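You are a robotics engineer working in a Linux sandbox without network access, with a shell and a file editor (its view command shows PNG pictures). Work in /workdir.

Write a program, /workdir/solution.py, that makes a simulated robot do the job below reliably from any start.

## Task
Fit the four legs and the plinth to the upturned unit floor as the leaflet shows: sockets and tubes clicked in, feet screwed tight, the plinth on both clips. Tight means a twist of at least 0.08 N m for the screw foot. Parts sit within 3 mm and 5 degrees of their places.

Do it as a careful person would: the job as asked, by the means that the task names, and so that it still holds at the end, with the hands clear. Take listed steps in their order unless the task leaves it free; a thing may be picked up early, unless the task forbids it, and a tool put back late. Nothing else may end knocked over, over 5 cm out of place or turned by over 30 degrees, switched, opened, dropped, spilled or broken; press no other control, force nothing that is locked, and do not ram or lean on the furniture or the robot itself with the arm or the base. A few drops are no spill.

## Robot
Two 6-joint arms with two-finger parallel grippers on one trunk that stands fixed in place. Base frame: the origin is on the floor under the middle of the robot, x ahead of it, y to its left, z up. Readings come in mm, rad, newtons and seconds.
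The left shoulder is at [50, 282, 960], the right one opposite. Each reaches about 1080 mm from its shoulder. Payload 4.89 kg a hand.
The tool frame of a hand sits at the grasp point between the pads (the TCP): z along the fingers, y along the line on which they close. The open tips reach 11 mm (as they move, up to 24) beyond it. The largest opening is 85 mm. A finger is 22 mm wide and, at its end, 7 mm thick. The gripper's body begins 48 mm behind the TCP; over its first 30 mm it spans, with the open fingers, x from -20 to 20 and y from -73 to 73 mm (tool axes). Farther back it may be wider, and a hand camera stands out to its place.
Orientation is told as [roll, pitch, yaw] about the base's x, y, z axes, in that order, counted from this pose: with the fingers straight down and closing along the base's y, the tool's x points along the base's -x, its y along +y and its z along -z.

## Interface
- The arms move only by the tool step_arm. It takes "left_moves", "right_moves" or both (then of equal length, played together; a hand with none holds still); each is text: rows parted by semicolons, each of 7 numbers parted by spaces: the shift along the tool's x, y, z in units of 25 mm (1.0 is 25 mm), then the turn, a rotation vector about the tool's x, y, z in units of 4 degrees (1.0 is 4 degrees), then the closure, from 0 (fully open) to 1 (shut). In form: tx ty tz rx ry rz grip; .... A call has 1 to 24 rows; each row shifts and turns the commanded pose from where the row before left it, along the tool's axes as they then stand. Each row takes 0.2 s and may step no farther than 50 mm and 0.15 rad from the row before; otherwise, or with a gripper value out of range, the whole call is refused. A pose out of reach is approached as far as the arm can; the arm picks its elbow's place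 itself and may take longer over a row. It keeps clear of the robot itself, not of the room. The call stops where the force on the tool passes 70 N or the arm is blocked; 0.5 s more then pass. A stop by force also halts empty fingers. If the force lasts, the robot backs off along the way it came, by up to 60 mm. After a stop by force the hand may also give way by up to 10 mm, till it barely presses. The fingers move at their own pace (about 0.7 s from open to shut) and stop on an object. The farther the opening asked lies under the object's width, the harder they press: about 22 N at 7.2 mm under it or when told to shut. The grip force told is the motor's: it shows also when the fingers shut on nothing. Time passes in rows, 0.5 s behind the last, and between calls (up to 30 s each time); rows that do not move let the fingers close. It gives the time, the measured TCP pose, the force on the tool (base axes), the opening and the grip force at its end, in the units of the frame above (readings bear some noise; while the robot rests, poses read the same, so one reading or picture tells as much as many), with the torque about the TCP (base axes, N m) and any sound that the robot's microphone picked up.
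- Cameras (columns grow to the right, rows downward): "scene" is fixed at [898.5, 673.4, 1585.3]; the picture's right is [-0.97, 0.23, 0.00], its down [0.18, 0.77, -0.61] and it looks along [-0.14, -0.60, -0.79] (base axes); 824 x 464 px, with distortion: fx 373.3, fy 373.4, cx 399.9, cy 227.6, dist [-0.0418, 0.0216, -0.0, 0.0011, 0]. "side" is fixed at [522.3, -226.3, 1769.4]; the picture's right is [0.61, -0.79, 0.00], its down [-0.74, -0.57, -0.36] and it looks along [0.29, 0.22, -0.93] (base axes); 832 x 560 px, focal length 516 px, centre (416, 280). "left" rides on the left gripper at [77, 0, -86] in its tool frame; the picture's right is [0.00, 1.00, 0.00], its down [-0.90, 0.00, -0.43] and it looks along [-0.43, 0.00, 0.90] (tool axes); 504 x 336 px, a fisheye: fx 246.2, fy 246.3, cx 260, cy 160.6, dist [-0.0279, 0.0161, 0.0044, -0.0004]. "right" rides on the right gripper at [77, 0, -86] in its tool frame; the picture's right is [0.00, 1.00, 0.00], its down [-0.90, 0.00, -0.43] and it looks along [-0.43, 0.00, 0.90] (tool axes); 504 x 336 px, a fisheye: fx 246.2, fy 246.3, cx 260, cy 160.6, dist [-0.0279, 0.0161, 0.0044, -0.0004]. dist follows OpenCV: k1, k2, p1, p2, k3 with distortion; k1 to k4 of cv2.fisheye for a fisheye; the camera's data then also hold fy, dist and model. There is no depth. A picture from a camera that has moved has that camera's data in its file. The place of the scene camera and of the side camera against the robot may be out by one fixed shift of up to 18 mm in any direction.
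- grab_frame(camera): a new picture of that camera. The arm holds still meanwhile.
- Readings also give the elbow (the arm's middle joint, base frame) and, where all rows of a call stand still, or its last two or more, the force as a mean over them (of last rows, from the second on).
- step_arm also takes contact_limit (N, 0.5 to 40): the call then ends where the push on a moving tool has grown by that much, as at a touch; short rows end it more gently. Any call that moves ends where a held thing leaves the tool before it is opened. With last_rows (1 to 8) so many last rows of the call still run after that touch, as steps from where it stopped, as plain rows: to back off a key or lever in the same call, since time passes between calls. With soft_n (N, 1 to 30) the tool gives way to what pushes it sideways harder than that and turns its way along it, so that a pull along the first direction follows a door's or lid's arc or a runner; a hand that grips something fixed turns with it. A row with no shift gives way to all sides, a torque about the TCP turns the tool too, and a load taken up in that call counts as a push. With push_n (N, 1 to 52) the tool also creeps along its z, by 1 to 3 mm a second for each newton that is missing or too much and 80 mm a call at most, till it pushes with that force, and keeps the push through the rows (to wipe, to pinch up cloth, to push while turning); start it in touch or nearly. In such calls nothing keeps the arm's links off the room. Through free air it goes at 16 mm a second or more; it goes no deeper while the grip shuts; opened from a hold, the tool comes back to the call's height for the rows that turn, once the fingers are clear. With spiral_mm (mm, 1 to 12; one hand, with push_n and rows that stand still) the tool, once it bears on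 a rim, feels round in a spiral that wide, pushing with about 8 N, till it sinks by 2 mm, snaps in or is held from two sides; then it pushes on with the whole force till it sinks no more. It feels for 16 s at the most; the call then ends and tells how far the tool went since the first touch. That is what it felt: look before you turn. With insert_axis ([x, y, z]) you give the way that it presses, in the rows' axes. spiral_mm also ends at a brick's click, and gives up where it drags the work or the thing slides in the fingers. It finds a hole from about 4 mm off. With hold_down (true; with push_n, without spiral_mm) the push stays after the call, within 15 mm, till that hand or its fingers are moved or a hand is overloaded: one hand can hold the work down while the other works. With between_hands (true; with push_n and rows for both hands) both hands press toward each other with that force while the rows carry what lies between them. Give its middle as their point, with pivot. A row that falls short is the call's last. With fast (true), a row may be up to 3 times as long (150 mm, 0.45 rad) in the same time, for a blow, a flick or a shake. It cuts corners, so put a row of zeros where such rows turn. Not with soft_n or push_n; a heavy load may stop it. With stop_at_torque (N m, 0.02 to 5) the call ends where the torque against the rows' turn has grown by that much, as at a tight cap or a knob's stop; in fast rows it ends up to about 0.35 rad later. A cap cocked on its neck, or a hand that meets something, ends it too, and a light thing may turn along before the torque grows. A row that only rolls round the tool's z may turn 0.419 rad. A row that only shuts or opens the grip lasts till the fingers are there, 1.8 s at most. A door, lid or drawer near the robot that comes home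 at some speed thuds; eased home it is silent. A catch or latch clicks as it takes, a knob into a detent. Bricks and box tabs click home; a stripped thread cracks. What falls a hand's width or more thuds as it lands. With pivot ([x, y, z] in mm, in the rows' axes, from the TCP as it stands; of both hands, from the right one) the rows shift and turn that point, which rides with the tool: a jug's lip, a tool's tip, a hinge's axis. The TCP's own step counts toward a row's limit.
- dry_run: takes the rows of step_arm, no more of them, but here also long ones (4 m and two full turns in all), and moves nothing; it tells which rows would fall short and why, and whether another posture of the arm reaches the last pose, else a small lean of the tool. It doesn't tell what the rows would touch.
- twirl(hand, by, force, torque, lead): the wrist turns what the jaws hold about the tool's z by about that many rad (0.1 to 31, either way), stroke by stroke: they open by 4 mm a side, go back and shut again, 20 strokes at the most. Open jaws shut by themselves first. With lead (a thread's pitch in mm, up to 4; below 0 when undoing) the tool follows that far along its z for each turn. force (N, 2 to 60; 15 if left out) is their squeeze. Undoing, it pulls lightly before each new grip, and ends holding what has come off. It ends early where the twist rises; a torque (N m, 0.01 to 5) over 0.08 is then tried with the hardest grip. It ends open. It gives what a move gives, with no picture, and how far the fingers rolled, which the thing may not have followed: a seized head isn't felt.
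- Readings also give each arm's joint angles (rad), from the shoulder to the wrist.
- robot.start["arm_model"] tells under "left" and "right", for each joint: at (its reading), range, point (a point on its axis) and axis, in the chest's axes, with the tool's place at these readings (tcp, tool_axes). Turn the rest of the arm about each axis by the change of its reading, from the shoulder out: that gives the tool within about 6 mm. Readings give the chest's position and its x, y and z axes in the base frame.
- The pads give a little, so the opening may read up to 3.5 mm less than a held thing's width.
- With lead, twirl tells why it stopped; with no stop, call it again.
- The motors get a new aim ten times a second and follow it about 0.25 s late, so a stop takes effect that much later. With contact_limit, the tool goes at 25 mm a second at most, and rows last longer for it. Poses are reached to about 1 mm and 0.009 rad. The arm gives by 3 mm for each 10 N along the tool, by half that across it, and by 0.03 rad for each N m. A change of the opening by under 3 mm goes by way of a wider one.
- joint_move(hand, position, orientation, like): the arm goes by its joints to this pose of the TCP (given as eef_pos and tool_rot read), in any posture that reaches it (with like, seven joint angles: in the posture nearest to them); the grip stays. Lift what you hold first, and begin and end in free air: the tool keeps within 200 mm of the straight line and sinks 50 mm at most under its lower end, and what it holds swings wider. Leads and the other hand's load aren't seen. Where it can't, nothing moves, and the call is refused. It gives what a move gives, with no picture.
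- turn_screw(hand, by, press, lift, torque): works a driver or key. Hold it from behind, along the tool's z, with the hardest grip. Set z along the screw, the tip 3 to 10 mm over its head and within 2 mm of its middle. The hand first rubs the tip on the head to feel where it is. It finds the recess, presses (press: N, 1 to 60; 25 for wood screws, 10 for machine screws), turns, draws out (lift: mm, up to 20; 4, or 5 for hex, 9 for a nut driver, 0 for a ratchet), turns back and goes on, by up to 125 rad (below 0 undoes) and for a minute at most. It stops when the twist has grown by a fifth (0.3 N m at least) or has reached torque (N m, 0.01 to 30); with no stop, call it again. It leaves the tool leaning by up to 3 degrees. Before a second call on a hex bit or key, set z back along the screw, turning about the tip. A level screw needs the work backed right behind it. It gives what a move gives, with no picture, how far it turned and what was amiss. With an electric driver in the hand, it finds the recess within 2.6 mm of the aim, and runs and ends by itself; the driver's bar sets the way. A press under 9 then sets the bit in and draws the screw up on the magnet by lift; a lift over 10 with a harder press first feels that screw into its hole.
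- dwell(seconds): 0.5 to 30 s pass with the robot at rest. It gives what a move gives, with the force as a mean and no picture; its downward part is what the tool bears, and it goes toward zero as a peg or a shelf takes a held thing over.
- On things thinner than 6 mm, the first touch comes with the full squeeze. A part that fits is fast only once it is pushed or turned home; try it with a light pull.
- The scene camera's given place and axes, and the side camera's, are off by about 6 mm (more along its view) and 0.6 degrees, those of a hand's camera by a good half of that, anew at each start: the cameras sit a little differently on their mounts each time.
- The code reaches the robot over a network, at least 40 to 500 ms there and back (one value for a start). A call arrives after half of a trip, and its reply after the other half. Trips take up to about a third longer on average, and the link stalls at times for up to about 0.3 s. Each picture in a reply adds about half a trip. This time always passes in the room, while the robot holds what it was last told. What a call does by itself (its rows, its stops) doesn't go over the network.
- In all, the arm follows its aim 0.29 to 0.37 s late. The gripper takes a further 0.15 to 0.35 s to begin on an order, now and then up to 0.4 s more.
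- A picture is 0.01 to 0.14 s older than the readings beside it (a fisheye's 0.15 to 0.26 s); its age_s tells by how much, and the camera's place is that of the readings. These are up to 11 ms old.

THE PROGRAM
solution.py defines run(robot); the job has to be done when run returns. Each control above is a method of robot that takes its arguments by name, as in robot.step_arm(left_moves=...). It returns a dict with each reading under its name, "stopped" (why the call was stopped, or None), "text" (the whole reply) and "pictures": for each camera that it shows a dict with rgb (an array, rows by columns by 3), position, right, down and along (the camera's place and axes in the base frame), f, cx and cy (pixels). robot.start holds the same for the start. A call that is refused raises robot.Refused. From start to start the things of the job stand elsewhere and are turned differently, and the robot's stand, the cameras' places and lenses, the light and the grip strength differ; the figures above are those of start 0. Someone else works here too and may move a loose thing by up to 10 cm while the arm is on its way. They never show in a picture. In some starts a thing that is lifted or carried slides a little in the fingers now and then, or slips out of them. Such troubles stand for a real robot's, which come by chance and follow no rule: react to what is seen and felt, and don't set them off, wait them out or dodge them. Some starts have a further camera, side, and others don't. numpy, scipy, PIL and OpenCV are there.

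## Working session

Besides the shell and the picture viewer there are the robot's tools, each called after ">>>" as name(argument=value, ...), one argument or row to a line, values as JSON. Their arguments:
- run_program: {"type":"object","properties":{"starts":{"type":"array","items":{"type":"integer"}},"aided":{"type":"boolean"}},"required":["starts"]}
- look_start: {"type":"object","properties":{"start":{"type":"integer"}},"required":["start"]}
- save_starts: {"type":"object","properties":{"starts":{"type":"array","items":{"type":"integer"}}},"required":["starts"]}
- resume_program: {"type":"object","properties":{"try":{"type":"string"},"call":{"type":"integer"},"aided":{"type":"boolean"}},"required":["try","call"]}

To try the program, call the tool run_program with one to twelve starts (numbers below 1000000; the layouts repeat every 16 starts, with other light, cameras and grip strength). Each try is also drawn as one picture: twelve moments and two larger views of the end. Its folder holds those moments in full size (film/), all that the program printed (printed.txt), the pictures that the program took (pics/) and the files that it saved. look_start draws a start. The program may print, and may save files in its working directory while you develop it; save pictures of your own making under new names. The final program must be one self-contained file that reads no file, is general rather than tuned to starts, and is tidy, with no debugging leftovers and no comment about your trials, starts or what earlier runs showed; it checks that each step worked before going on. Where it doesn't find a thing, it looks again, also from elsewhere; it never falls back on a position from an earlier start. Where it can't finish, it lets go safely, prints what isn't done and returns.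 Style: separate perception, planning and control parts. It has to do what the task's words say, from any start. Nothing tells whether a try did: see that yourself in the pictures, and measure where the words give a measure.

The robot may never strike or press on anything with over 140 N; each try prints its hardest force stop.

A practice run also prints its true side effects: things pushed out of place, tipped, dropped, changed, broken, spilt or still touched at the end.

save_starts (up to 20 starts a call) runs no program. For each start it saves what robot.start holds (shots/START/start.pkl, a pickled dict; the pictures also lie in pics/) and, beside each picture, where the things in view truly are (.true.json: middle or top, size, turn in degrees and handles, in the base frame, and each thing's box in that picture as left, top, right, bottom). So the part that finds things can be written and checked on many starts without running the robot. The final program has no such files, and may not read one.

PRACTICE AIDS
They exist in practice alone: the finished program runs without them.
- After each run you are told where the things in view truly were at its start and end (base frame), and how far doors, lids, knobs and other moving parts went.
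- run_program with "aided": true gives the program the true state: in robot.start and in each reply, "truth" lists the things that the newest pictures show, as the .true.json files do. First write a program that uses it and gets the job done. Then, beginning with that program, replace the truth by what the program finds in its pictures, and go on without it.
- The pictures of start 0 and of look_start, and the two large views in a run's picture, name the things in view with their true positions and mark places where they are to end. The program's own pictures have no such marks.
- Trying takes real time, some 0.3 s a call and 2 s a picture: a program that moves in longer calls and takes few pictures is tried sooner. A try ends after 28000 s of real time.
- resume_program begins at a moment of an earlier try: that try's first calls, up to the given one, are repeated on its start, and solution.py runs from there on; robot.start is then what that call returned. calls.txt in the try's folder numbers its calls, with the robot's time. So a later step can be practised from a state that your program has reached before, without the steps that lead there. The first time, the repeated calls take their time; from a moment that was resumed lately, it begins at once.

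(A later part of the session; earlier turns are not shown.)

```bash
cd /workdir; cat dev/src/40_plan.py
```

```text
# ======================================================================================
# Planning
# ======================================================================================

ROW_SHIFT, ROW_TURN, ROW_ROLL = 45.0, 0.14, 0.38        # the most that one row is asked to do
YAWS = np.arange(0, 360, 15) * DEG
LEANS = np.arange(-56, 57, 8) * DEG
PAD_POINT, PAD_HALF_WIDTH = 13.0, 11.0                  # a part is pinched this far back from the tips
ROOMS = (16.0, 8.0)                                     # opening to spare round a part, ample and scant
WIDTH = {SOCKET: 46.0, TUBE: 37.0, FOOT: 56.0, CLIP: 46.0, PLINTH: 16.0}
PINCH_LEVEL = {SOCKET: 0.0, TUBE: 88.0, FOOT: 39.0, CLIP: 0.0, PLINTH: 128.0}
TIPS_ABOVE = {SOCKET: 18.0, TUBE: 0.0, FOOT: 0.0, CLIP: 3.0, PLINTH: 0.0}
# A part that lies on its head is pinched elsewhere: (width, level).
HEAD_DOWN_PINCH = {SOCKET: (58.0, 14.0), TUBE: (37.0, 30.0), FOOT: (42.0, 13.0), CLIP: (46.0, 4.0)}


@dataclass
class Grasp:
    """A way to hold a part: the tool's pose in the part's frame, the width pinched and the room left round it."""
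    hand: Arm
    shape: Shape
    tool: np.ndarray
    width: float
    room: float
    cost: float

    @property
    def opening(self):
        return self.width + self.room

    def held(self, tool_pose):
        return Thing(self.shape, tool_pose @ inverse(self.tool))

    @property
    def spheres(self):
        """The hand together with points on the part."""
        points = carry(inverse(self.tool), self.shape.rim[::3])
        return np.vstack([hand_spheres(self.opening), np.pad(points, ((0, 0), (0, 1)))])


def line(start, end, step=ROW_SHIFT, angle=ROW_TURN):
    """Poses along the straight way from start (left out) to end, one for each row."""
    vector = rotation_between(start, end)
    count = int(max(1, np.ceil(apart(start, end) / step), np.ceil(np.linalg.norm(vector) / angle)))
    shares = np.arange(1, count + 1)[:, None] / count
    axes = start[:3, :3] @ Rotation.from_rotvec(shares * vector).as_matrix()
    return list(frame(axes, start[:3, 3] + shares * (end[:3, 3] - start[:3, 3])))


def through(poses, step=ROW_SHIFT):
    return [pose for start, end in zip(poses, poses[1:]) for pose in line(start, end, step)]


# ---- keeping clear

def gaps_to(things, table, centres, radii):
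    """The smallest gap between each set of spheres and the things or the table; told up to 40 mm.

    The heights of the table and of the flat boards on it are well known, so gaps to them count threefold.
    """
    gaps = np.minimum(3 * (centres[..., 2] - radii - table), 40)
    for thing in things:
        near = length(centres - thing.middle) - radii < thing.shape.size + 40
        gap = thing.distance(centres[near]) - np.broadcast_to(radii, near.shape)[near]
        gaps[near] = np.minimum(gaps[near], gap * (3 if thing.shape.holes else 1))
    return gaps.min(-1)


def clearance(arm, poses, hand, world):
    """The gap that is left at each pose of a move, over whatever low things may lie unseen on the table."""
    return gaps_to(world.things() + arm.partner, world.table + 25, *arm.spheres(poses, hand))


def rate(arm, poses, way, hand, world, part, touched):
    """What it costs to take or leave a part with the tool at each of the poses; infinite where it can't be done.

    The tool goes off by the straight way and then upward. It may come very near the touched things.
    The part, if one is given, has to come clear along the same way.
    """
    slack = np.minimum(arm.slack(poses), arm.slack(frame(origin=way) @ poses))
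    gap, things = np.where(slack > 5, 40.0, 0.0), world.things(touched) + arm.partner
    for share, height in ((0, 0), (1, 0), (1, 50), (1, 120), (0.33, 0), (0.66, 0), (1, 25), (1, 85), (1, 160)):
        live = np.flatnonzero(gap > 2.5)
        if not len(live):
            break
        station = arm.pulled_in(frame(origin=share * way + height * Z) @ poses[live])
        spheres = arm.spheres(station, hand)
        gap[live] = np.minimum(gap[live], gaps_to(things, world.table, *spheres))
        gap[live] *= gaps_to(touched, world.table, *spheres) > 0.8
        if height and part:
            load = carry(part.pose, part.shape.rim[::4])
            gap[live] *= gaps_to(things, world.table, load + (station - poses[live])[:, None, :3, 3], 0) > 0
    _, out, _, _, splay, roll = arm.posture(poses).T
    cost = ramp(slack, 45, 5) + 2.5 * ramp(gap, 16, 2.5) + (splay / 0.9) ** 2 + 0.3 * (roll / 3) ** 4 + out / 2000
    for failed in world.failed:
        alike = length(poses[:, :3, :3] - failed[:3, :3]).max(1) < 0.45
        cost += 2.0 * alike * (length(poses[:, :3, 3] - failed[:3, 3]) < 25)
    return np.where(gap > 2.5, cost, np.inf)


def swing(arm, start, end):
    """Rows from start to end along which the posture changes evenly."""
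    first, last = arm.posture(start), arm.posture(end)
    rough = arm.pose(np.linspace(first, last, 9))
    need = max(max(apart(a, b) / ROW_SHIFT, length(rotation_between(a, b)) / ROW_TURN) for a, b in zip(rough, rough[1:]))
    return list(arm.pose(np.linspace(first, last, int(8.2 * need) + 2))[1:])


def climb(arm, pose, height):
    """Poses straight up from pose to the height, drawn in where the arm's reach ends."""
    rise = max(height - pose[2, 3], 0)
    return list(arm.pulled_in(raised(pose, np.linspace(0, rise, int(np.ceil(rise / 38)) + 1))))


def plan_travel(arm, start, end, hand, world):
    """A way from start to end: up, across at the lowest height that is clear, and down."""
    best, widest = None, 3.0
    for height in max(start[2, 3], end[2, 3]) + np.arange(0, 330, 30):
        up, down = climb(arm, start, height), climb(arm, end, height)[::-1]
        across = swing(arm, up[-1], down[0])
        dense = np.array(through([up[-1]] + across, 15))
        gap = clearance(arm, dense, hand, world).min()
        if gap > widest + 2:
            best, widest = up[1:] + across + down[1:], gap
        if widest > 20:
            break
    if best is None:
        raise Failure("no clear way for the arm")
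    return through([start] + best)


def plan_views(arms, point, world, count, height=270.0):
    """Tool poses, count for each arm, from which its camera sees the point from far-apart sides."""
    yaw, lean, aim = lattice(YAWS, np.arange(-16, 41, 8) * DEG, (0.0, 0.35)).reshape(-1, 3).T
    turned = tool_pose((0, 0, 0), yaw, lean)
    camera = turned @ CAMERA_ON_TOOL
    rays = camera[:, :3, 2] - aim[:, None] * camera[:, :3, 1]
    level = world.table + height + camera[:, 2, 3]
    eyes = point - rays * ((point[2] - level) / np.minimum(rays[:, 2], -0.1))[:, None]
    plans, taken = [], []
    for arm in arms:
        poses = arm.pulled_in(frame(turned[:, :3, :3], eyes - camera[:, :3, 3]), 12)
        seen_from = poses @ CAMERA_ON_TOOL
        sight = unit(point - seen_from[:, :3, 3])
        merit = 250 / length(point - seen_from[:, :3, 3]) * (np.sum(sight * unit(rays), 1) > 0.96) * (sight[:, 2] < -0.5)
        merit *= (arm.slack(poses) > 5) * (clearance(arm, poses, hand_spheres(FULL_OPENING), world) > 25)
        for thing in world.things():
            if thing.distance(point[None])[0] > 1:
                merit *= thing.entry(point, seen_from[:, :3, 3] - point) > 1
        merit *= (arm.posture(poses)[:, 1] > 220) & (abs(arm.posture(poses)[:, 5]) < 2.7)
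        chosen = []
        for _ in range(count):
            fresh = np.min([np.minimum(length(sight - other), 0.7) for other in taken] + [np.full(len(sight), 0.7)], 0)
            if (merit * fresh).max() > 0.06:
                chosen.append(np.argmax(merit * fresh))
                taken.append(sight[chosen[-1]])
        plans += [(arm, poses[index]) for index in sorted(chosen, key=lambda index: arm.posture(poses[index])[5])]
    return plans


# ---- taking a part and putting it on a leg

def pinch(shape, yaw, lean):
    """Tool poses in a part's frame that pinch it across its axis."""
    corner = PAD_POINT * np.cos(lean) + PAD_HALF_WIDTH * abs(np.sin(lean))
    width, level = WIDTH[shape], np.maximum(PINCH_LEVEL[shape], TIPS_ABOVE[shape] + corner)
    if np.min(np.abs(lean)) > 100 * DEG:
        width, level = HEAD_DOWN_PINCH[shape]
    return shift(0, 0, level) @ tool_pose((0, 0, 0), yaw, lean) @ shift(0, 0, PAD_POINT - finger_tip(width))


def way_off(part):
    """The straight way by which open fingers come clear of a part."""
    if slant(part.pose) > STANDING:
        return 45 * Z
    return part.pose[:3, 2] * {TUBE: 62, PLINTH: 45}.get(part.shape, 36)


def rate_pinches(arm, part, world, room, leans=LEANS):
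    """The grasps of a part for each of YAWS and leans, with what it costs to take it so."""
    yaw, lean = lattice(YAWS, leans).reshape(-1, 2).T
    width = HEAD_DOWN_PINCH[part.shape][0] if abs(leans).min() > 100 * DEG else WIDTH[part.shape]
    tools = pinch(part.shape, yaw, lean)
    poses = part.pose @ tools
    cost = rate(arm, poses, way_off(part), hand_spheres(width + room, width), world, part, [part])
    steep = np.maximum(np.arccos(np.clip(-poses[:, 2, 2], -1, 1)), abs(lean) * (abs(lean) < 60 * DEG))
    cost += (steep / 0.9) ** 2 + 0.4 * steep + 1.5 * (room < ROOMS[0]) + abs(poses[:, 2, 1])
    if part.shape is CLIP:
        shut = hand_spheres(width)
        cost += 2.0 * (abs(np.sin(yaw)) < np.cos(35 * DEG))
        cost[(part.distance(carry(poses, shut[:, :3])) - shut[:, 3]).min(1) < -0.5] = np.inf
        cost[abs(np.sin(yaw)) < np.cos(62 * DEG)] = np.inf
    return [Grasp(arm, part.shape, tool, width, room, each) for tool, each in zip(tools, cost)]


def rate_mounts(arm, shape, tools, leg, world, opening):
    """Cost of bringing a part to its leg with each tool pose (in the part's frame), and how far short it is let go.

    A foot is let go on top of its thread, and a clip as far down the tube as the hand can follow it.
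    """
    hand, heights, costs = hand_spheres(opening, WIDTH[shape]), {CLIP: (1, 20, 38), FOOT: (THREAD,)}.get(shape, (0,)), []
    for height in heights:
        part = Thing(shape, raised(world.panel.pose @ world.seat(shape, leg), height))
        way = max(ENTRY[shape] + 12 - height, way_off(part)[2]) * Z
        touched = world.leg(leg) + [other for other in world.stock(shape) if world.leg_under(other) == leg]
        costs.append(rate(arm, part.pose @ tools, way, hand, world, part, touched) + height / 60)
    return np.min(costs, 0), np.take(heights, np.argmin(costs, 0))


def spin_cost(shape, spin):
    """A clip is best put on a little short of facing outward, as tightening the foot turns it on clockwise."""
    return 0.2 * ((spin - 44 * DEG) % (2 * np.pi)) * (shape is CLIP)


def plan_fitting(arms, parts, leg, world):
    """The (part, grasp) by which one of the parts goes to the leg in one carry most easily; None if none can."""
    shape, plans = parts[0].shape, []
    tools = pinch(shape, *lattice(YAWS, LEANS).reshape(-1, 2).T)
    for arm in arms:
        mount = rate_mounts(arm, shape, tools, leg, world, WIDTH[shape] + ROOMS[0])[0].reshape(len(YAWS), len(LEANS))
        mount = np.min([np.roll(mount, -steps, 0) + spin_cost(shape, spin) for steps, spin in enumerate(YAWS)], 0)
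        for part, room in itertools.product(parts, ROOMS) if np.isfinite(mount).any() else ():
            for grasp, extra in zip(rate_pinches(arm, part, world, room), mount.ravel()):
                grasp.cost += extra
                plans.append((part, grasp))
    return min((plan for plan in plans if np.isfinite(plan[1].cost)), key=lambda plan: plan[1].cost, default=None)


def plan_mount(grasp, leg, world):
    """The pose, in the panel's frame, in which the held part is let go on the leg."""
    arm, seat = grasp.hand, world.seat(grasp.shape, leg)
    angles = np.arange(0, 360, 7.5) * DEG
    spins = turn(Z, angles)
    costs, heights = rate_mounts(arm, grasp.shape, spins @ grasp.tool, leg, world, grasp.opening)
    costs += spin_cost(grasp.shape, angles)
    costs += 0.1 * abs(arm.posture(world.panel.pose @ seat @ spins @ grasp.tool) - arm.posture(arm.place))[:, 5]
    if not np.isfinite(costs).any():
        raise Failure(f"the {grasp.shape.name} cannot reach its place as it is held")
    return raised(seat, heights[costs.argmin()]) @ spins[costs.argmin()]


@dataclass
class Strokes:
    """How a hand turns a foot: leaning by lean, clockwise from the yaw first to the yaw last."""
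    hand: Arm
    seat: np.ndarray
    lean: float
    first: float
    last: float

    def at(self, yaw, level=0.0):
        return raised(self.seat, level) @ pinch(FOOT, yaw, self.lean)

    def arc(self, start, end, levels=(0.0, 0.0), step=ROW_ROLL):
        count = int(abs(end - start) / min(step, ROW_TURN if self.lean else ROW_ROLL)) + 2
        return list(self.at(np.linspace(start, end, count), np.linspace(*levels, count)))

    @property
    def yaw(self):
        middle = (self.first + self.last) / 2
        return middle + wrap(heading(inverse(self.seat) @ self.hand.place @ TOOL_DOWN) - middle)


def plan_strokes(arms, leg, world):
    """The way to turn a leg's foot in the longest strokes."""
    seat = world.panel.pose @ world.seat(FOOT, leg)
    foot, hand, plans = Thing(FOOT, raised(seat, THREAD)), hand_spheres(WIDTH[FOOT] + ROOMS[0]), []
    for arm, lean in itertools.product(arms, np.array([0, 6, 12, 18, 26, 34]) * DEG):
        yaws = arm.posture(seat @ TOOL_DOWN)[0] - heading(seat) + np.arange(18, -19, -1) * 7.5 * DEG
        clear = np.isfinite(rate(arm, foot.pose @ pinch(FOOT, yaws, lean), 32 * Z, hand, world, foot, world.leg(leg)))
        runs, count = ndimage.label(clear)
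        stroke = yaws[runs == 1 + np.bincount(runs)[1:].argmax()] if count else yaws[:1]
        if stroke[0] - stroke[-1] > 85 * DEG:
            ease = (stroke[0] - stroke[-1]) * (3 if lean == 0 else 1 - lean) + 0.3 * (apart(arm.place, seat) < 150)
            plans.append((ease + arm.slack(seat @ TOOL_DOWN) / 1000, Strokes(arm, seat, lean, stroke[0], stroke[-1])))
    if not plans:
        raise Failure("no arm reaches a foot to turn it")
    return max(plans, key=lambda plan: plan[0])[1]


# ---- putting a part down for a while

def free_spots(world, part, keep_clear):
    """The best few places on the table to put a part, and what each costs; keep_clear are points to stay off."""
    points = bench_grid(world.table + 10, 20, BENCH).reshape(-1, 3)
    points = points[inside(world.work_area, points) > -10]
    room = np.min([thing.distance(points) for thing in world.things([part])], 0)
    cost = 2 * ramp(room, 130, 45) + ramp(points[:, 0], 700, 950) + abs(points[:, 1] - world.panel.pose[1, 3]) / 500
    cost += length(points - part.middle) / 1500 + np.where(room > (75 if slant(part.pose) > STANDING else 45), 0, np.inf)
    for point in keep_clear:
        cost[length((points - point)[:, :2]) < 130] = np.inf
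    spots = []
    while len(spots) < 8 and np.isfinite(cost).any():
        spots.append((points[cost.argmin()], cost.min()))
        cost[length(points - spots[-1][0]) < 70] = np.inf
    return spots


def plan_set_down(grasp, part, world, keep_clear=()):
    """Where to leave a held part, upright if it can be and else on its side: (cost, its pose)."""
    turned = tool_pose((0, 0, 0), *lattice(YAWS, np.arange(-56, 57, 4) * DEG).reshape(-1, 2).T)
    poses = turned @ inverse(grasp.tool)
    tilts = slant(poses)
    sides = [tilt * DEG for tilt, _ in RESTS[part.shape] if 60 < tilt < 120]
    rest = 0 if tilts.min() < 30 * DEG else min(sides[0], 60 * DEG) if part.shape is CLIP else sides[0]
    fitting = abs(tilts - rest) < abs(tilts - rest).min() + 1 * DEG
    poses, turned = poses[fitting], turned[fitting]
    rims = carry(poses, part.shape.rim)
    poses[:, :3, 3] -= np.column_stack([rims.mean(1)[:, :2], rims[..., 2].min(1)])
    facing = 0.5 * (1 + poses[:, 0, 2]) if rest else abs(poses[:, 1, 1]) * (part.shape is CLIP)
    hand, best = hand_spheres(grasp.opening, grasp.width), (np.inf, None)
    for spot, extra in free_spots(world, part, keep_clear):
        placed = shift(*spot[:2], world.table + 0.5) @ poses
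        cost = rate(grasp.hand, placed @ grasp.tool, 60 * Z, hand, world, Thing(part.shape, placed[0]), [part])
        cost += extra + facing + 2 * rest + abs(tilts - rest).min() * 4
        if cost.min() < best[0]:
            best = cost.min(), placed[cost.argmin()]
    return best


def all_grasps(arms, part, world):
    """The cheapest feasible grasp of a part for each arm and lean, the cheapest first."""
    families = [LEANS]
    if slant(part.pose) > STANDING:
        families += [np.array([-90, -75, 75, 90]) * DEG, np.array([-150, -135, -120, 120, 135, 150]) * DEG]
    grasps = []
    for arm, leans in itertools.product(arms, families):
        options = [rate_pinches(arm, part, world, room, leans) for room in ROOMS]
        for index in range(len(leans)):
            grasps.append(min((grasp for each in options for grasp in each[index::len(leans)]), key=lambda g: g.cost))
    return sorted((grasp for grasp in grasps if np.isfinite(grasp.cost)), key=lambda grasp: grasp.cost)


def plan_relay(arms, part, world, keep_clear=()):
    """The (part, grasp, pose) that takes a part to a better place or a better way up; None if there is none."""
    def steepness(grasp):
        return max(np.arccos(-grasp.tool[2, 2]) - LEANS.max() - 0.01, 0)

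    plans = []
    for grasp in sorted(all_grasps(arms, part, world), key=lambda grasp: grasp.cost + 3 * (steepness(grasp) > 0))[:10]:
        cost, pose = plan_set_down(grasp, part, world, keep_clear)
        if pose is not None:
            plans.append((grasp.cost + cost, (part, grasp, pose)))
        if len(plans) == 4:
            break
    return min(plans, key=lambda plan: plan[0])[1] if plans else None


def plan_way_clear(arms, parts, world):
    """A relay of one of the parts or, where none can be taken, of a part that is in the way; None if neither."""
    for part in parts:
        if plan := plan_relay(arms, part, world):
            return plan
    for part, count in itertools.product(parts, (1, 2)):
        near = [other for other in world.loose if other is not part and other.shape is not PLINTH]
        near = sorted(near, key=lambda other: length(other.middle - part.middle))[:5 - count]
        for blockers in itertools.combinations(near, count):
            cleared = copy.copy(world)
            cleared.loose = [other for other in world.loose if other not in blockers]
            for grasp in all_grasps(arms, part, cleared)[:1]:
                corridor = carry(part.pose @ grasp.tool, -np.outer((0, 80, 160), Z))
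                for blocker in blockers:
                    if plan := plan_relay(arms, blocker, world, corridor):
                        return plan
    return None


# ---- the plinth

PLINTH_READY = shift(0, 10, 31) @ PLINTH_SEAT       # clear of the tongues, the pockets just above them
PLINTH_RUN_IN = 300.0                               # it comes in lengthways, in front of the legs


def plinth_pinches(steepest=52):
    """Tool poses in the plinth's frame that pinch its top edge, and what each costs."""
    leans = np.arange(-steepest, steepest + 1, 4) * DEG
    offset, yaw, lean = lattice((-20, -10, 0, 10, 20), (0, np.pi), leans).reshape(-1, 3).T
    return shift(offset, 0, 0) @ pinch(PLINTH, yaw, lean), abs(offset) / 25 + (lean / 0.9) ** 2 + 0.4 * abs(lean)


def plan_plinth(arms, plinth, world):
    """The grasp that takes the plinth from where it stands onto the clips; None if there is none."""
    (tools, effort), plans = plinth_pinches(), []
    hand, seat = hand_spheres(WIDTH[PLINTH] + ROOMS[0], WIDTH[PLINTH]), world.panel.pose @ PLINTH_SEAT
    way = (world.panel.pose @ PLINTH_READY - seat)[:3, 3]
    for arm in arms:
        cost = effort + rate(arm, plinth.pose @ tools, way_off(plinth), hand, world, plinth, [plinth])
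        cost += rate(arm, seat @ tools, way, hand, world, None, [plinth])
        plans.append(Grasp(arm, PLINTH, tools[cost.argmin()], WIDTH[PLINTH], ROOMS[0], cost.min()))
    return min((plan for plan in plans if np.isfinite(plan.cost)), key=lambda plan: plan.cost, default=None)


def plan_run_in(grasp, world):
    """Tool poses along which the held plinth comes in front of the legs, from whichever side is clearer."""
    ways, share = [], np.linspace(1, 0, 16)
    for side in (-1, 1):
        aside = shift(side * PLINTH_RUN_IN * share, 6 * ramp(share, 0, 0.2), 10 * ramp(share, 0, 0.5))
        poses = world.panel.pose @ aside @ PLINTH_READY @ grasp.tool
        slack = grasp.hand.slack(poses)
        ways.append((min(clearance(grasp.hand, poses, grasp.spheres, world).min(), slack.min()) + slack[0] / 1000, poses))
    room, poses = max(ways, key=lambda way: way[0])
    if room < 1:
        raise Failure("no clear way for the plinth to the legs")
    return list(poses)


# ---- bringing the panel within reach

MOST_SHIFT, MOST_TURN = 38.0, 22 * DEG      # the panel stays this near to where it was laid
DRAG_RADIUS = 110.0                         # the mean lever of the friction under the panel


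def dragged(pose, leg, steps):
    """The panel's poses, for each of the directions, as it is dragged step by step by one socket."""
    poses = []
    for step in steps:
        lever = carry(pose, np.array([[*PANEL.holes[leg], 0]]))[..., 0, :] - pose[..., :3, 3]
        across = np.cross(Z, lever)
        spin = np.sum(across * step, -1) / (DRAG_RADIUS ** 2 + length(lever) ** 2)
        pose = frame(origin=pose[..., :3, 3] + step - spin[..., None] * across) @ turn(Z, spin) @ frame(pose[..., :3, :3])
        poses.append(pose)
    return np.array(poses)


def plan_drag(arms, world):
    """A (leg, grasp, offset) that brings the plinth's seat nearer to the arm that fetches it; None if none helps."""
    plinth, panel = world.stock(PLINTH)[0], world.panel.pose
    plan = plan_plinth(arms, plinth, world.finished(panel))
    tools = plinth_pinches(36)[0]
    arm = max(arms, key=lambda arm: arm.slack(plinth.pose @ tools).max())
    tools = tools[arm.slack(plinth.pose @ tools) > 5][::3]
    if (plan and plan.cost < 3) or not len(tools):
        return None

    def worth(poses):
        return np.minimum(arm.slack((poses @ PLINTH_READY)[..., None, :, :] @ tools).max(-1), 30)

    directions = np.stack([np.cos(YAWS), np.sin(YAWS), 0 * YAWS], -1)
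    rim, drags = PANEL.rim[PANEL.rim[:, 2] == -18][::2] + 9 * Z, []
    for leg in range(4):
        poses = dragged(panel, leg, [6 * directions] * 12)
        change = inverse(world.first_place) @ poses
        gaps = [thing.distance(carry(poses, rim)).min(-1) - min(thing.distance(carry(panel, rim)).min() - 1, 12)
                for thing in world.things([world.panel, *world.fitted.values()])]
        allowed = (np.min(gaps, 0) > 0) & (length(change[..., :3, 3]) < MOST_SHIFT) & (abs(heading(change)) < MOST_TURN)
        gain = (worth(poses) - worth(panel) - 0.3 * np.arange(12)[:, None]) * np.logical_and.accumulate(allowed)
        step, way = np.unravel_index(gain.argmax(), gain.shape)
        drags.append((gain.max(), leg, 6 * (step + 1) * directions[way]))
    for gain, leg, offset in sorted(drags, key=lambda drag: -drag[0]):
        socket = world.fitted[SOCKET, leg]
        for grasp in all_grasps(arms, socket, world) if gain > 8 else ():
            end = frame(origin=offset) @ socket.pose @ grasp.tool
            if np.isfinite(rate(grasp.hand, end[None], 36 * Z, hand_spheres(grasp.opening), world, None, [socket])[0]):
                return leg, grasp, offset
    return None
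```

```bash
cd /workdir; sed -n 1,330p dev/src/30_see.py
```

```text
# ======================================================================================
# Perception
# ======================================================================================

BENCH = ((120, 1220), (-700, 700))       # the x and y range within the arms' reach


class Camera:
    """What is learnt about a hand camera: how it really sits on its mount and what white looks like."""

    def __init__(self):
        self.correction = np.eye(4)
        self.white = np.full(3, 200.0)


class View:
    """One picture from a hand camera."""
    WIDEST = 62 * DEG

    def __init__(self, picture, camera, opening, screens=()):
        self.camera, self.rgb = camera, np.asarray(picture["rgb"])
        axes = np.column_stack([picture[name] for name in ("right", "down", "along")])
        self.nominal = frame(Rotation.from_matrix(axes).as_matrix(), picture["position"])
        self.focal = np.array([picture["f"], picture.get("fy", picture["f"])])
        self.centre = np.array([picture["cx"], picture["cy"]])
        self.lens = np.append(np.asarray(picture["dist"])[::-1], 1.0)
        self.free = self._clear_of_hand(opening)
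        for screen in screens:
            self._hide(carry(inverse(self.pose) @ screen.pose, screen.shape.rim), self.free)
        self.tones = {}

    @property
    def pose(self):
        return self.nominal @ self.camera.correction

    @property
    def eye(self):
        return self.pose[:3, 3]

    def _pixels(self, local):
        across = np.hypot(local[..., 0], local[..., 1]) + 1e-9
        angle = np.minimum(np.arctan2(across, local[..., 2]), 1.4)
        return self.centre + self.focal * local[..., :2] * (angle * np.polyval(self.lens, angle ** 2) / across)[..., None]

    def project(self, points):
        pose = self.pose
        return self._pixels((points - pose[:3, 3]) @ pose[:3, :3])

    def rays(self, pixels):
        flat = (pixels - self.centre) / self.focal
        bent = angle = length(flat)[..., None]
        for _ in range(6):
            angle = bent / np.polyval(self.lens, angle ** 2)
        return np.concatenate([unit(flat) * np.sin(angle), np.cos(angle)], -1) @ self.pose[:3, :3].T

    def on_level(self, pixels, level):
        rays = self.rays(pixels)
        return self.eye + rays * ((level - self.eye[2]) / np.minimum(rays[..., 2:], -1e-3))

    def _clear_of_hand(self, opening):
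        free = np.zeros(self.rgb.shape[:2], np.uint8)
        cv2.circle(free, tuple(self.centre.astype(int)), int(self.focal[0] * self.WIDEST), 1, -1)
        free[:2], free[-2:], free[:, :2], free[:, -2:] = 0, 0, 0, 0
        half, tip = opening / 2, finger_tip(opening)
        blocks = [Box((-21, -46, -85), (21, 46, -54))]
        for side in (-1, 1):
            for depth, inner, outer, back, front in ((13, half - 2, half + 9, tip - 40, tip + 2),
                                                     (15, half - 2, half + 17, tip - 52, tip - 34),
                                                     (15, half + 5, half + 32, -62, tip - 46),
                                                     (20, 0.6 * half, half + 10, -62, tip - 52),
                                                     (20, 0.4 * half, 76, -85, -58),
                                                     (20, half - 4, half + 24, -62, tip - 44)):
                blocks.append(Box((-depth, side * inner, back), (depth, side * outer, front)))
        for block in blocks:
            self._hide(carry(inverse(CAMERA_ON_TOOL), box_edges(block, 4)[0]), free)
        return free

    def _hide(self, local, free):
        pixels = self._pixels(local[local[:, 2] > 0])
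        if len(pixels):
            cv2.fillConvexPoly(free, cv2.convexHull(np.round(pixels).astype(np.int32)), 0)

    def tone(self, name):
        """A map that is high where the picture has the named colour, and NaN where the hand is."""
        if name not in self.tones:
            colours = cv2.GaussianBlur(self.rgb.astype(np.float32), (0, 0), 0.6) / self.camera.white
            self.tones[name] = np.where(self.free, TONES[name](*np.moveaxis(colours, -1, 0)), np.nan).astype(np.float32)
        return self.tones[name]

    def read(self, name, pixels):
        flat = pixels.reshape(-1, 2).astype(np.float32)
        grid = np.pad(flat, ((0, 512 - len(flat) % 512), (0, 0))).reshape(-1, 512, 2)
        values = cv2.remap(self.tone(name), grid, None, cv2.INTER_LINEAR, borderValue=np.nan)
        return values.ravel()[:len(flat)].reshape(pixels.shape[:-1])

    def sample(self, name, points, screens=()):
        """The tone at points; NaN where they are out of sight or behind one of the screens."""
        values = self.read(name, self.project(points))
        for screen in screens:
            seen = np.isfinite(values)
            values[seen] = np.where(screen.entry(self.eye, points[seen] - self.eye) < 0.99, np.nan, values[seen])
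        return values


TONES = {
    "r": lambda r, g, b: r,
    "g": lambda r, g, b: g,
    "b": lambda r, g, b: b,
    "white": lambda r, g, b: ((g + b) / 2) ** 1.5,
    "dark edge": lambda r, g, b: -r ** 1.5,
    "deep": lambda r, g, b: ramp(r + g + b, 1.0, 0.2),
    "deep edge": lambda r, g, b: -np.minimum(r + g + b, 1.3) / 2,
    "black": lambda r, g, b: ramp(r, 0.46, 0.32),
    "dark": lambda r, g, b: np.maximum(ramp(r, 0.30, 0.20), ramp(r, 0.72, 0.62) * ramp(abs(r - b), 0.13, 0.07)),
    "orange": lambda r, g, b: ramp((r - g) / (r + g + 0.1), 0.15, 0.26),
    "green": lambda r, g, b: ramp((g - np.maximum(r, b)) / (g + 0.1), 0.0, 0.12),
    "orange edge": lambda r, g, b: r - 1.35 * g,
    "green edge": lambda r, g, b: 2 * (g - r),
    "yellow": lambda r, g, b: 1.0 * ((g > 2.6 * b) & (g > 0.66 * r) & (g > 0.3)),
    "wood": lambda r, g, b: ramp((r - b) / (r + b + 0.1), 0.08, 0.16),
}


# ---- fitting a known shape to the edges in pictures

def outline(thing, eye, step):
    """Points on a thing's outline as seen from eye, and the outward direction at each."""
    shape, local = thing.shape, carry(inverse(thing.pose), eye[None])[0]
    lines = [line for solid in shape.solids for line in solid.edges(local, step)]
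    points, tangents = (np.vstack(column) for column in zip(*lines))
    normals = unit(np.cross(points - local, tangents))
    ahead, behind = (np.isfinite(shape.entry(local, points + side * normals - local)) for side in (0.2, -0.2))
    points, normals = points[ahead != behind], np.where(ahead[:, None], -normals, normals)[ahead != behind]
    if shape.holes:
        points, normals = points[points[:, 2] == 0], normals[points[:, 2] == 0]
    for hole in shape.holes:
        ring, tangents = circle(HOLE_RADIUS, 0, step / 4)
        near = ring @ (local - (*hole, 0)) > 0
        points = np.vstack([points, ring[near] + (*hole, 0)])
        normals = np.vstack([normals, unit(np.cross(tangents, ring + (*hole, 0) - local))[near]])
    return carry(thing.pose, points), normals @ thing.pose[:3, :3].T


@dataclass
class Edges:
    """Outline points, and how far outward of each (in pixels; NaN if nowhere) the picture has the edge."""
    points: np.ndarray
    normals: np.ndarray
    scale: np.ndarray
    offset: np.ndarray


def find_edges(view, thing, others, span, tone):
    """Searches span mm to either side of the thing's outline for a fall in tone."""
    eye = view.eye
    distance = length(thing.middle - eye)
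    points, normals = outline(thing, eye, round(max(1, distance / 100, thing.shape.size / 22)))
    outside = points + 2.5 * normals - eye
    clear = np.ones(len(points), bool)
    for other in others:
        bearing = length(unit(other.middle - eye) - unit(thing.middle - eye))
        if bearing < 1.3 * (thing.shape.size / distance + other.shape.size / length(other.middle - eye)):
            blends = other.shape.tone == thing.shape.tone != "white"
            clear &= other.entry(eye, outside) >= (np.inf if blends else 0.995)
    points, normals = points[clear], normals[clear]
    pixels = view.project(points)
    across = view.project(points + normals) - pixels
    along = unit(view.project(points + np.cross(normals, unit(points - eye))) - pixels)
    across -= along * np.sum(across * along, -1, keepdims=True)
    scale = length(across)
    widest = max(2.0, span * view.focal[0] / distance)
    steps = np.arange(-np.ceil(widest) - 1, np.ceil(widest) + 1.1, 0.5)
    profile = view.read(tone, pixels[:, None] + steps[:, None] * unit(across)[:, None])
    fall, steps = profile[:, :-2] - profile[:, 2:], steps[1:-1]
    seen = np.isfinite(fall[:, abs(steps) <= 2]).all(1)
    fall = np.nan_to_num(fall[seen])
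    peaks = (fall[:, 1:-1] >= fall[:, :-2]) & (fall[:, 1:-1] > fall[:, 2:]) & (fall[:, 1:-1] > 0.03)
    merit = peaks * np.sqrt(abs(fall[:, 1:-1])) * np.exp(-(steps[1:-1] / widest) ** 2)
    best, rows = merit.argmax(1) + 1, np.arange(len(fall))
    before, at, after = fall[rows, best - 1], fall[rows, best], fall[rows, best + 1]
    offset = steps[best] + 0.25 * (after - before) / np.maximum(2 * at - before - after, 1e-6)
    return Edges(points[seen], normals[seen], scale[seen], np.where(peaks.any(1), offset, np.nan))


def motion_slopes(edges, pivot):
    """Pixels that each edge moves per mm and per rad of a motion in the pivot frame's axes."""
    normals = edges.normals @ pivot[:3, :3]
    arms = (edges.points - pivot[:3, 3]) @ pivot[:3, :3]
    return edges.scale[:, None] * np.hstack([normals, np.cross(arms, normals)])


def motion(twist):
    return frame(Rotation.from_rotvec(twist[3:]).as_matrix(), twist[:3])


def solve_edges(slopes, offsets, spread, so_far):
    """Robust least squares for a step, held near the first guess by the spread of each unknown."""
    found = np.isfinite(offsets)
    slopes, offsets = slopes[found] * spread, offsets[found]
    step, prior = np.zeros(len(spread)), so_far / np.maximum(spread, 1e-9)
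    for _ in range(6 if len(offsets) else 0):
        errors = offsets - slopes @ step
        weights = 1 / (1 + (errors / max(0.3, 1.5 * np.median(abs(errors)))) ** 2) ** 2
        step = np.linalg.solve(slopes.T * weights @ slopes + np.eye(len(spread)), slopes.T * weights @ offsets - prior)
    return step * spread


def edge_tone(shape, span):
    """A wide search goes by the thing's colour, a narrow one by a map that keeps edges in their place."""
    return shape.tone + " edge" if span < 5 and shape.tone != "white" else shape.tone


def fit(things, views, others, spread, spans=(10, 6, 3, 2), pivot=None):
    """Moves things as one body onto their edges in the views; spread says how freely in the pivot frame.

    Returns the motion and the share of the outline in view that then lies on an edge.
    """
    pivot, spread = shift(*things[0].middle) if pivot is None else pivot, np.array(spread, float)
    twist, moved, agreement = np.zeros(6), np.eye(4), 0.0
    for span in spans:
        placed = [Thing(shape, moved @ thing.pose) for thing in things for shape in (thing.shape, *thing.shape.marks)]
        edges = [find_edges(view, thing, others + [t for t in placed if t is not thing], span,
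                            edge_tone(thing.shape, span)) for view in views for thing in placed]
        slopes = np.vstack([motion_slopes(each, pivot) for each in edges])
        offsets = np.concatenate([each.offset for each in edges])
        step = solve_edges(slopes, offsets, spread, twist)
        twist += step
        moved = pivot @ motion(twist) @ inverse(pivot)
        allowed = np.concatenate([np.maximum(1.0, each.scale) for each in edges])
        agreement = np.sum(abs(offsets - slopes @ step) < allowed) / max(len(offsets), 25)
    return moved, agreement


# ---- the panel and the cameras' own errors

def yellow_patches(view):
    """Convex outlines of the yellow patches that lie wholly in view."""
    inner = cv2.erode(view.free, np.ones((3, 3)))
    yellow = cv2.dilate(np.uint8(view.tone("yellow") > 0), np.ones((3, 3)))
    contours, _ = cv2.findContours(yellow, cv2.RETR_EXTERNAL, cv2.CHAIN_APPROX_NONE)
    return [cv2.convexHull(c)[:, 0].astype(float) for c in contours
            if cv2.contourArea(c) > 120 and inner[c[:, 0, 1], c[:, 0, 0]].all()]


def nearest_point(eyes, rays):
    across = np.eye(3) - rays[:, :, None] * rays[:, None]
    return np.linalg.lstsq(across.sum(0), np.einsum("nij,nj->i", across, eyes), rcond=None)[0]


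def find_panel(views):
    """The panel, roughly, from its yellow label; None if no two views agree on one."""
    patches = [(view, hull) for view in views for hull in yellow_patches(view)]
    eyes = np.array([view.eye for view, _ in patches])
    rays = np.array([view.rays(np.array(cv2.minAreaRect(hull.astype(np.float32))[0])) for view, hull in patches])
    best, most = None, 1
    for pair in map(list, itertools.combinations(range(len(patches)), 2)):
        if rays[pair[0]] @ rays[pair[1]] > np.cos(12 * DEG):
            continue
        point = nearest_point(eyes[pair], rays[pair])
        boxes = {}
        for index in np.flatnonzero(length(np.cross(point - eyes, rays)) < 14):
            view, hull = patches[index]
            box = cv2.minAreaRect(view.on_level(hull, point[2])[:, :2].astype(np.float32))
            if 0.6 < box[1][0] * box[1][1] / LABEL_AREA < 1.3 and 2 < max(box[1]) / min(box[1]) < 4:
                boxes[index] = (box[2] + 90 * (box[1][1] > box[1][0])) * DEG
        if len(boxes) > most:
            best, most = boxes, len(boxes)
    if best is None:
        return None
    label = nearest_point(eyes[list(best)], rays[list(best)])
    yaw = np.angle(np.exp(2j * np.array(list(best.values()))).sum()) / 2
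    poses = frame(origin=label) @ turn(Z, [yaw, yaw + np.pi]) @ shift(0, -LABEL_MIDDLE, 0)
    fits = [fit([Thing(PANEL, pose)], views, [], (30, 30, 30, 0, 0, 0.2), (20, 14, 10, 6, 4)) for pose in poses]
    side = int(fits[1][1] > fits[0][1])
    return Thing(PANEL, fits[side][0] @ poses[side])


def balance_white(views, panel):
    face = carry(panel.pose, lattice(np.linspace(-60, 60, 5), np.linspace(-100, 20, 5), [0]).reshape(-1, 3))
    for camera in {view.camera for view in views}:
        own = [view for view in views if view.camera is camera]
        camera.white = camera.white * [np.nanmedian([view.sample(channel, face) for view in own]) for channel in "rgb"]
        for view in own:
            view.tones.clear()


def calibrate(views, panel):
    """Fits the panel's place and both cameras' mounts to the panel's edges; returns the share that agrees."""
    cameras = list({view.camera: None for view in views})
    spread = np.concatenate([[30, 30, 30, 0, 0, 0.2]] + [[3, 3, 6, 0.006, 0.006, 0.006]] * len(cameras))
    twist, first = np.zeros(len(spread)), panel.pose
    for camera in cameras:
        camera.correction = np.eye(4)
    for span in (12, 10, 6, 4, 3, 3, 3):
        slopes, offsets = [], []
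        for view in views:
            edges = find_edges(view, panel, [], span, "white")
            block = np.zeros((len(edges.offset), 1 + len(cameras), 6))
            block[:, 0] = motion_slopes(edges, panel.pose)
            block[:, 1 + cameras.index(view.camera)] = -motion_slopes(edges, view.pose)
            slopes.append(block.reshape(-1, len(spread)))
            offsets.append(edges.offset)
        slopes, offsets = np.vstack(slopes), np.concatenate(offsets)
        twist += solve_edges(slopes, offsets, spread, twist)
        panel.pose = first @ motion(twist[:6])
        for camera, error in zip(cameras, twist[6:].reshape(-1, 6)):
            camera.correction = motion(error)
    return np.mean(abs(offsets) < 0.8)


# ---- things that stand or lie around

def consensus(views, tone, points, screens=()):
    """Mean tone at each point over the views that see it, played down where they are few."""
    total, count = np.zeros(points.shape[:-1]), np.zeros(points.shape[:-1])
    for view in views:
        values = view.sample(tone, points, screens)
        total += np.nan_to_num(values)
        count += np.isfinite(values)
    return total / np.maximum(count, 3)


def best_views(views, thing, count):
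    """The views that show the thing whole and largest."""
    rim = carry(thing.pose, thing.shape.rim[::7])
    merit = np.array([np.isfinite(view.sample("r", rim)).mean() ** 3 / length(view.eye - thing.middle)
                      for view in views])
    return [views[index] for index in np.argsort(-merit)[:count] if merit[index] > 0.1 * merit.max()]
```

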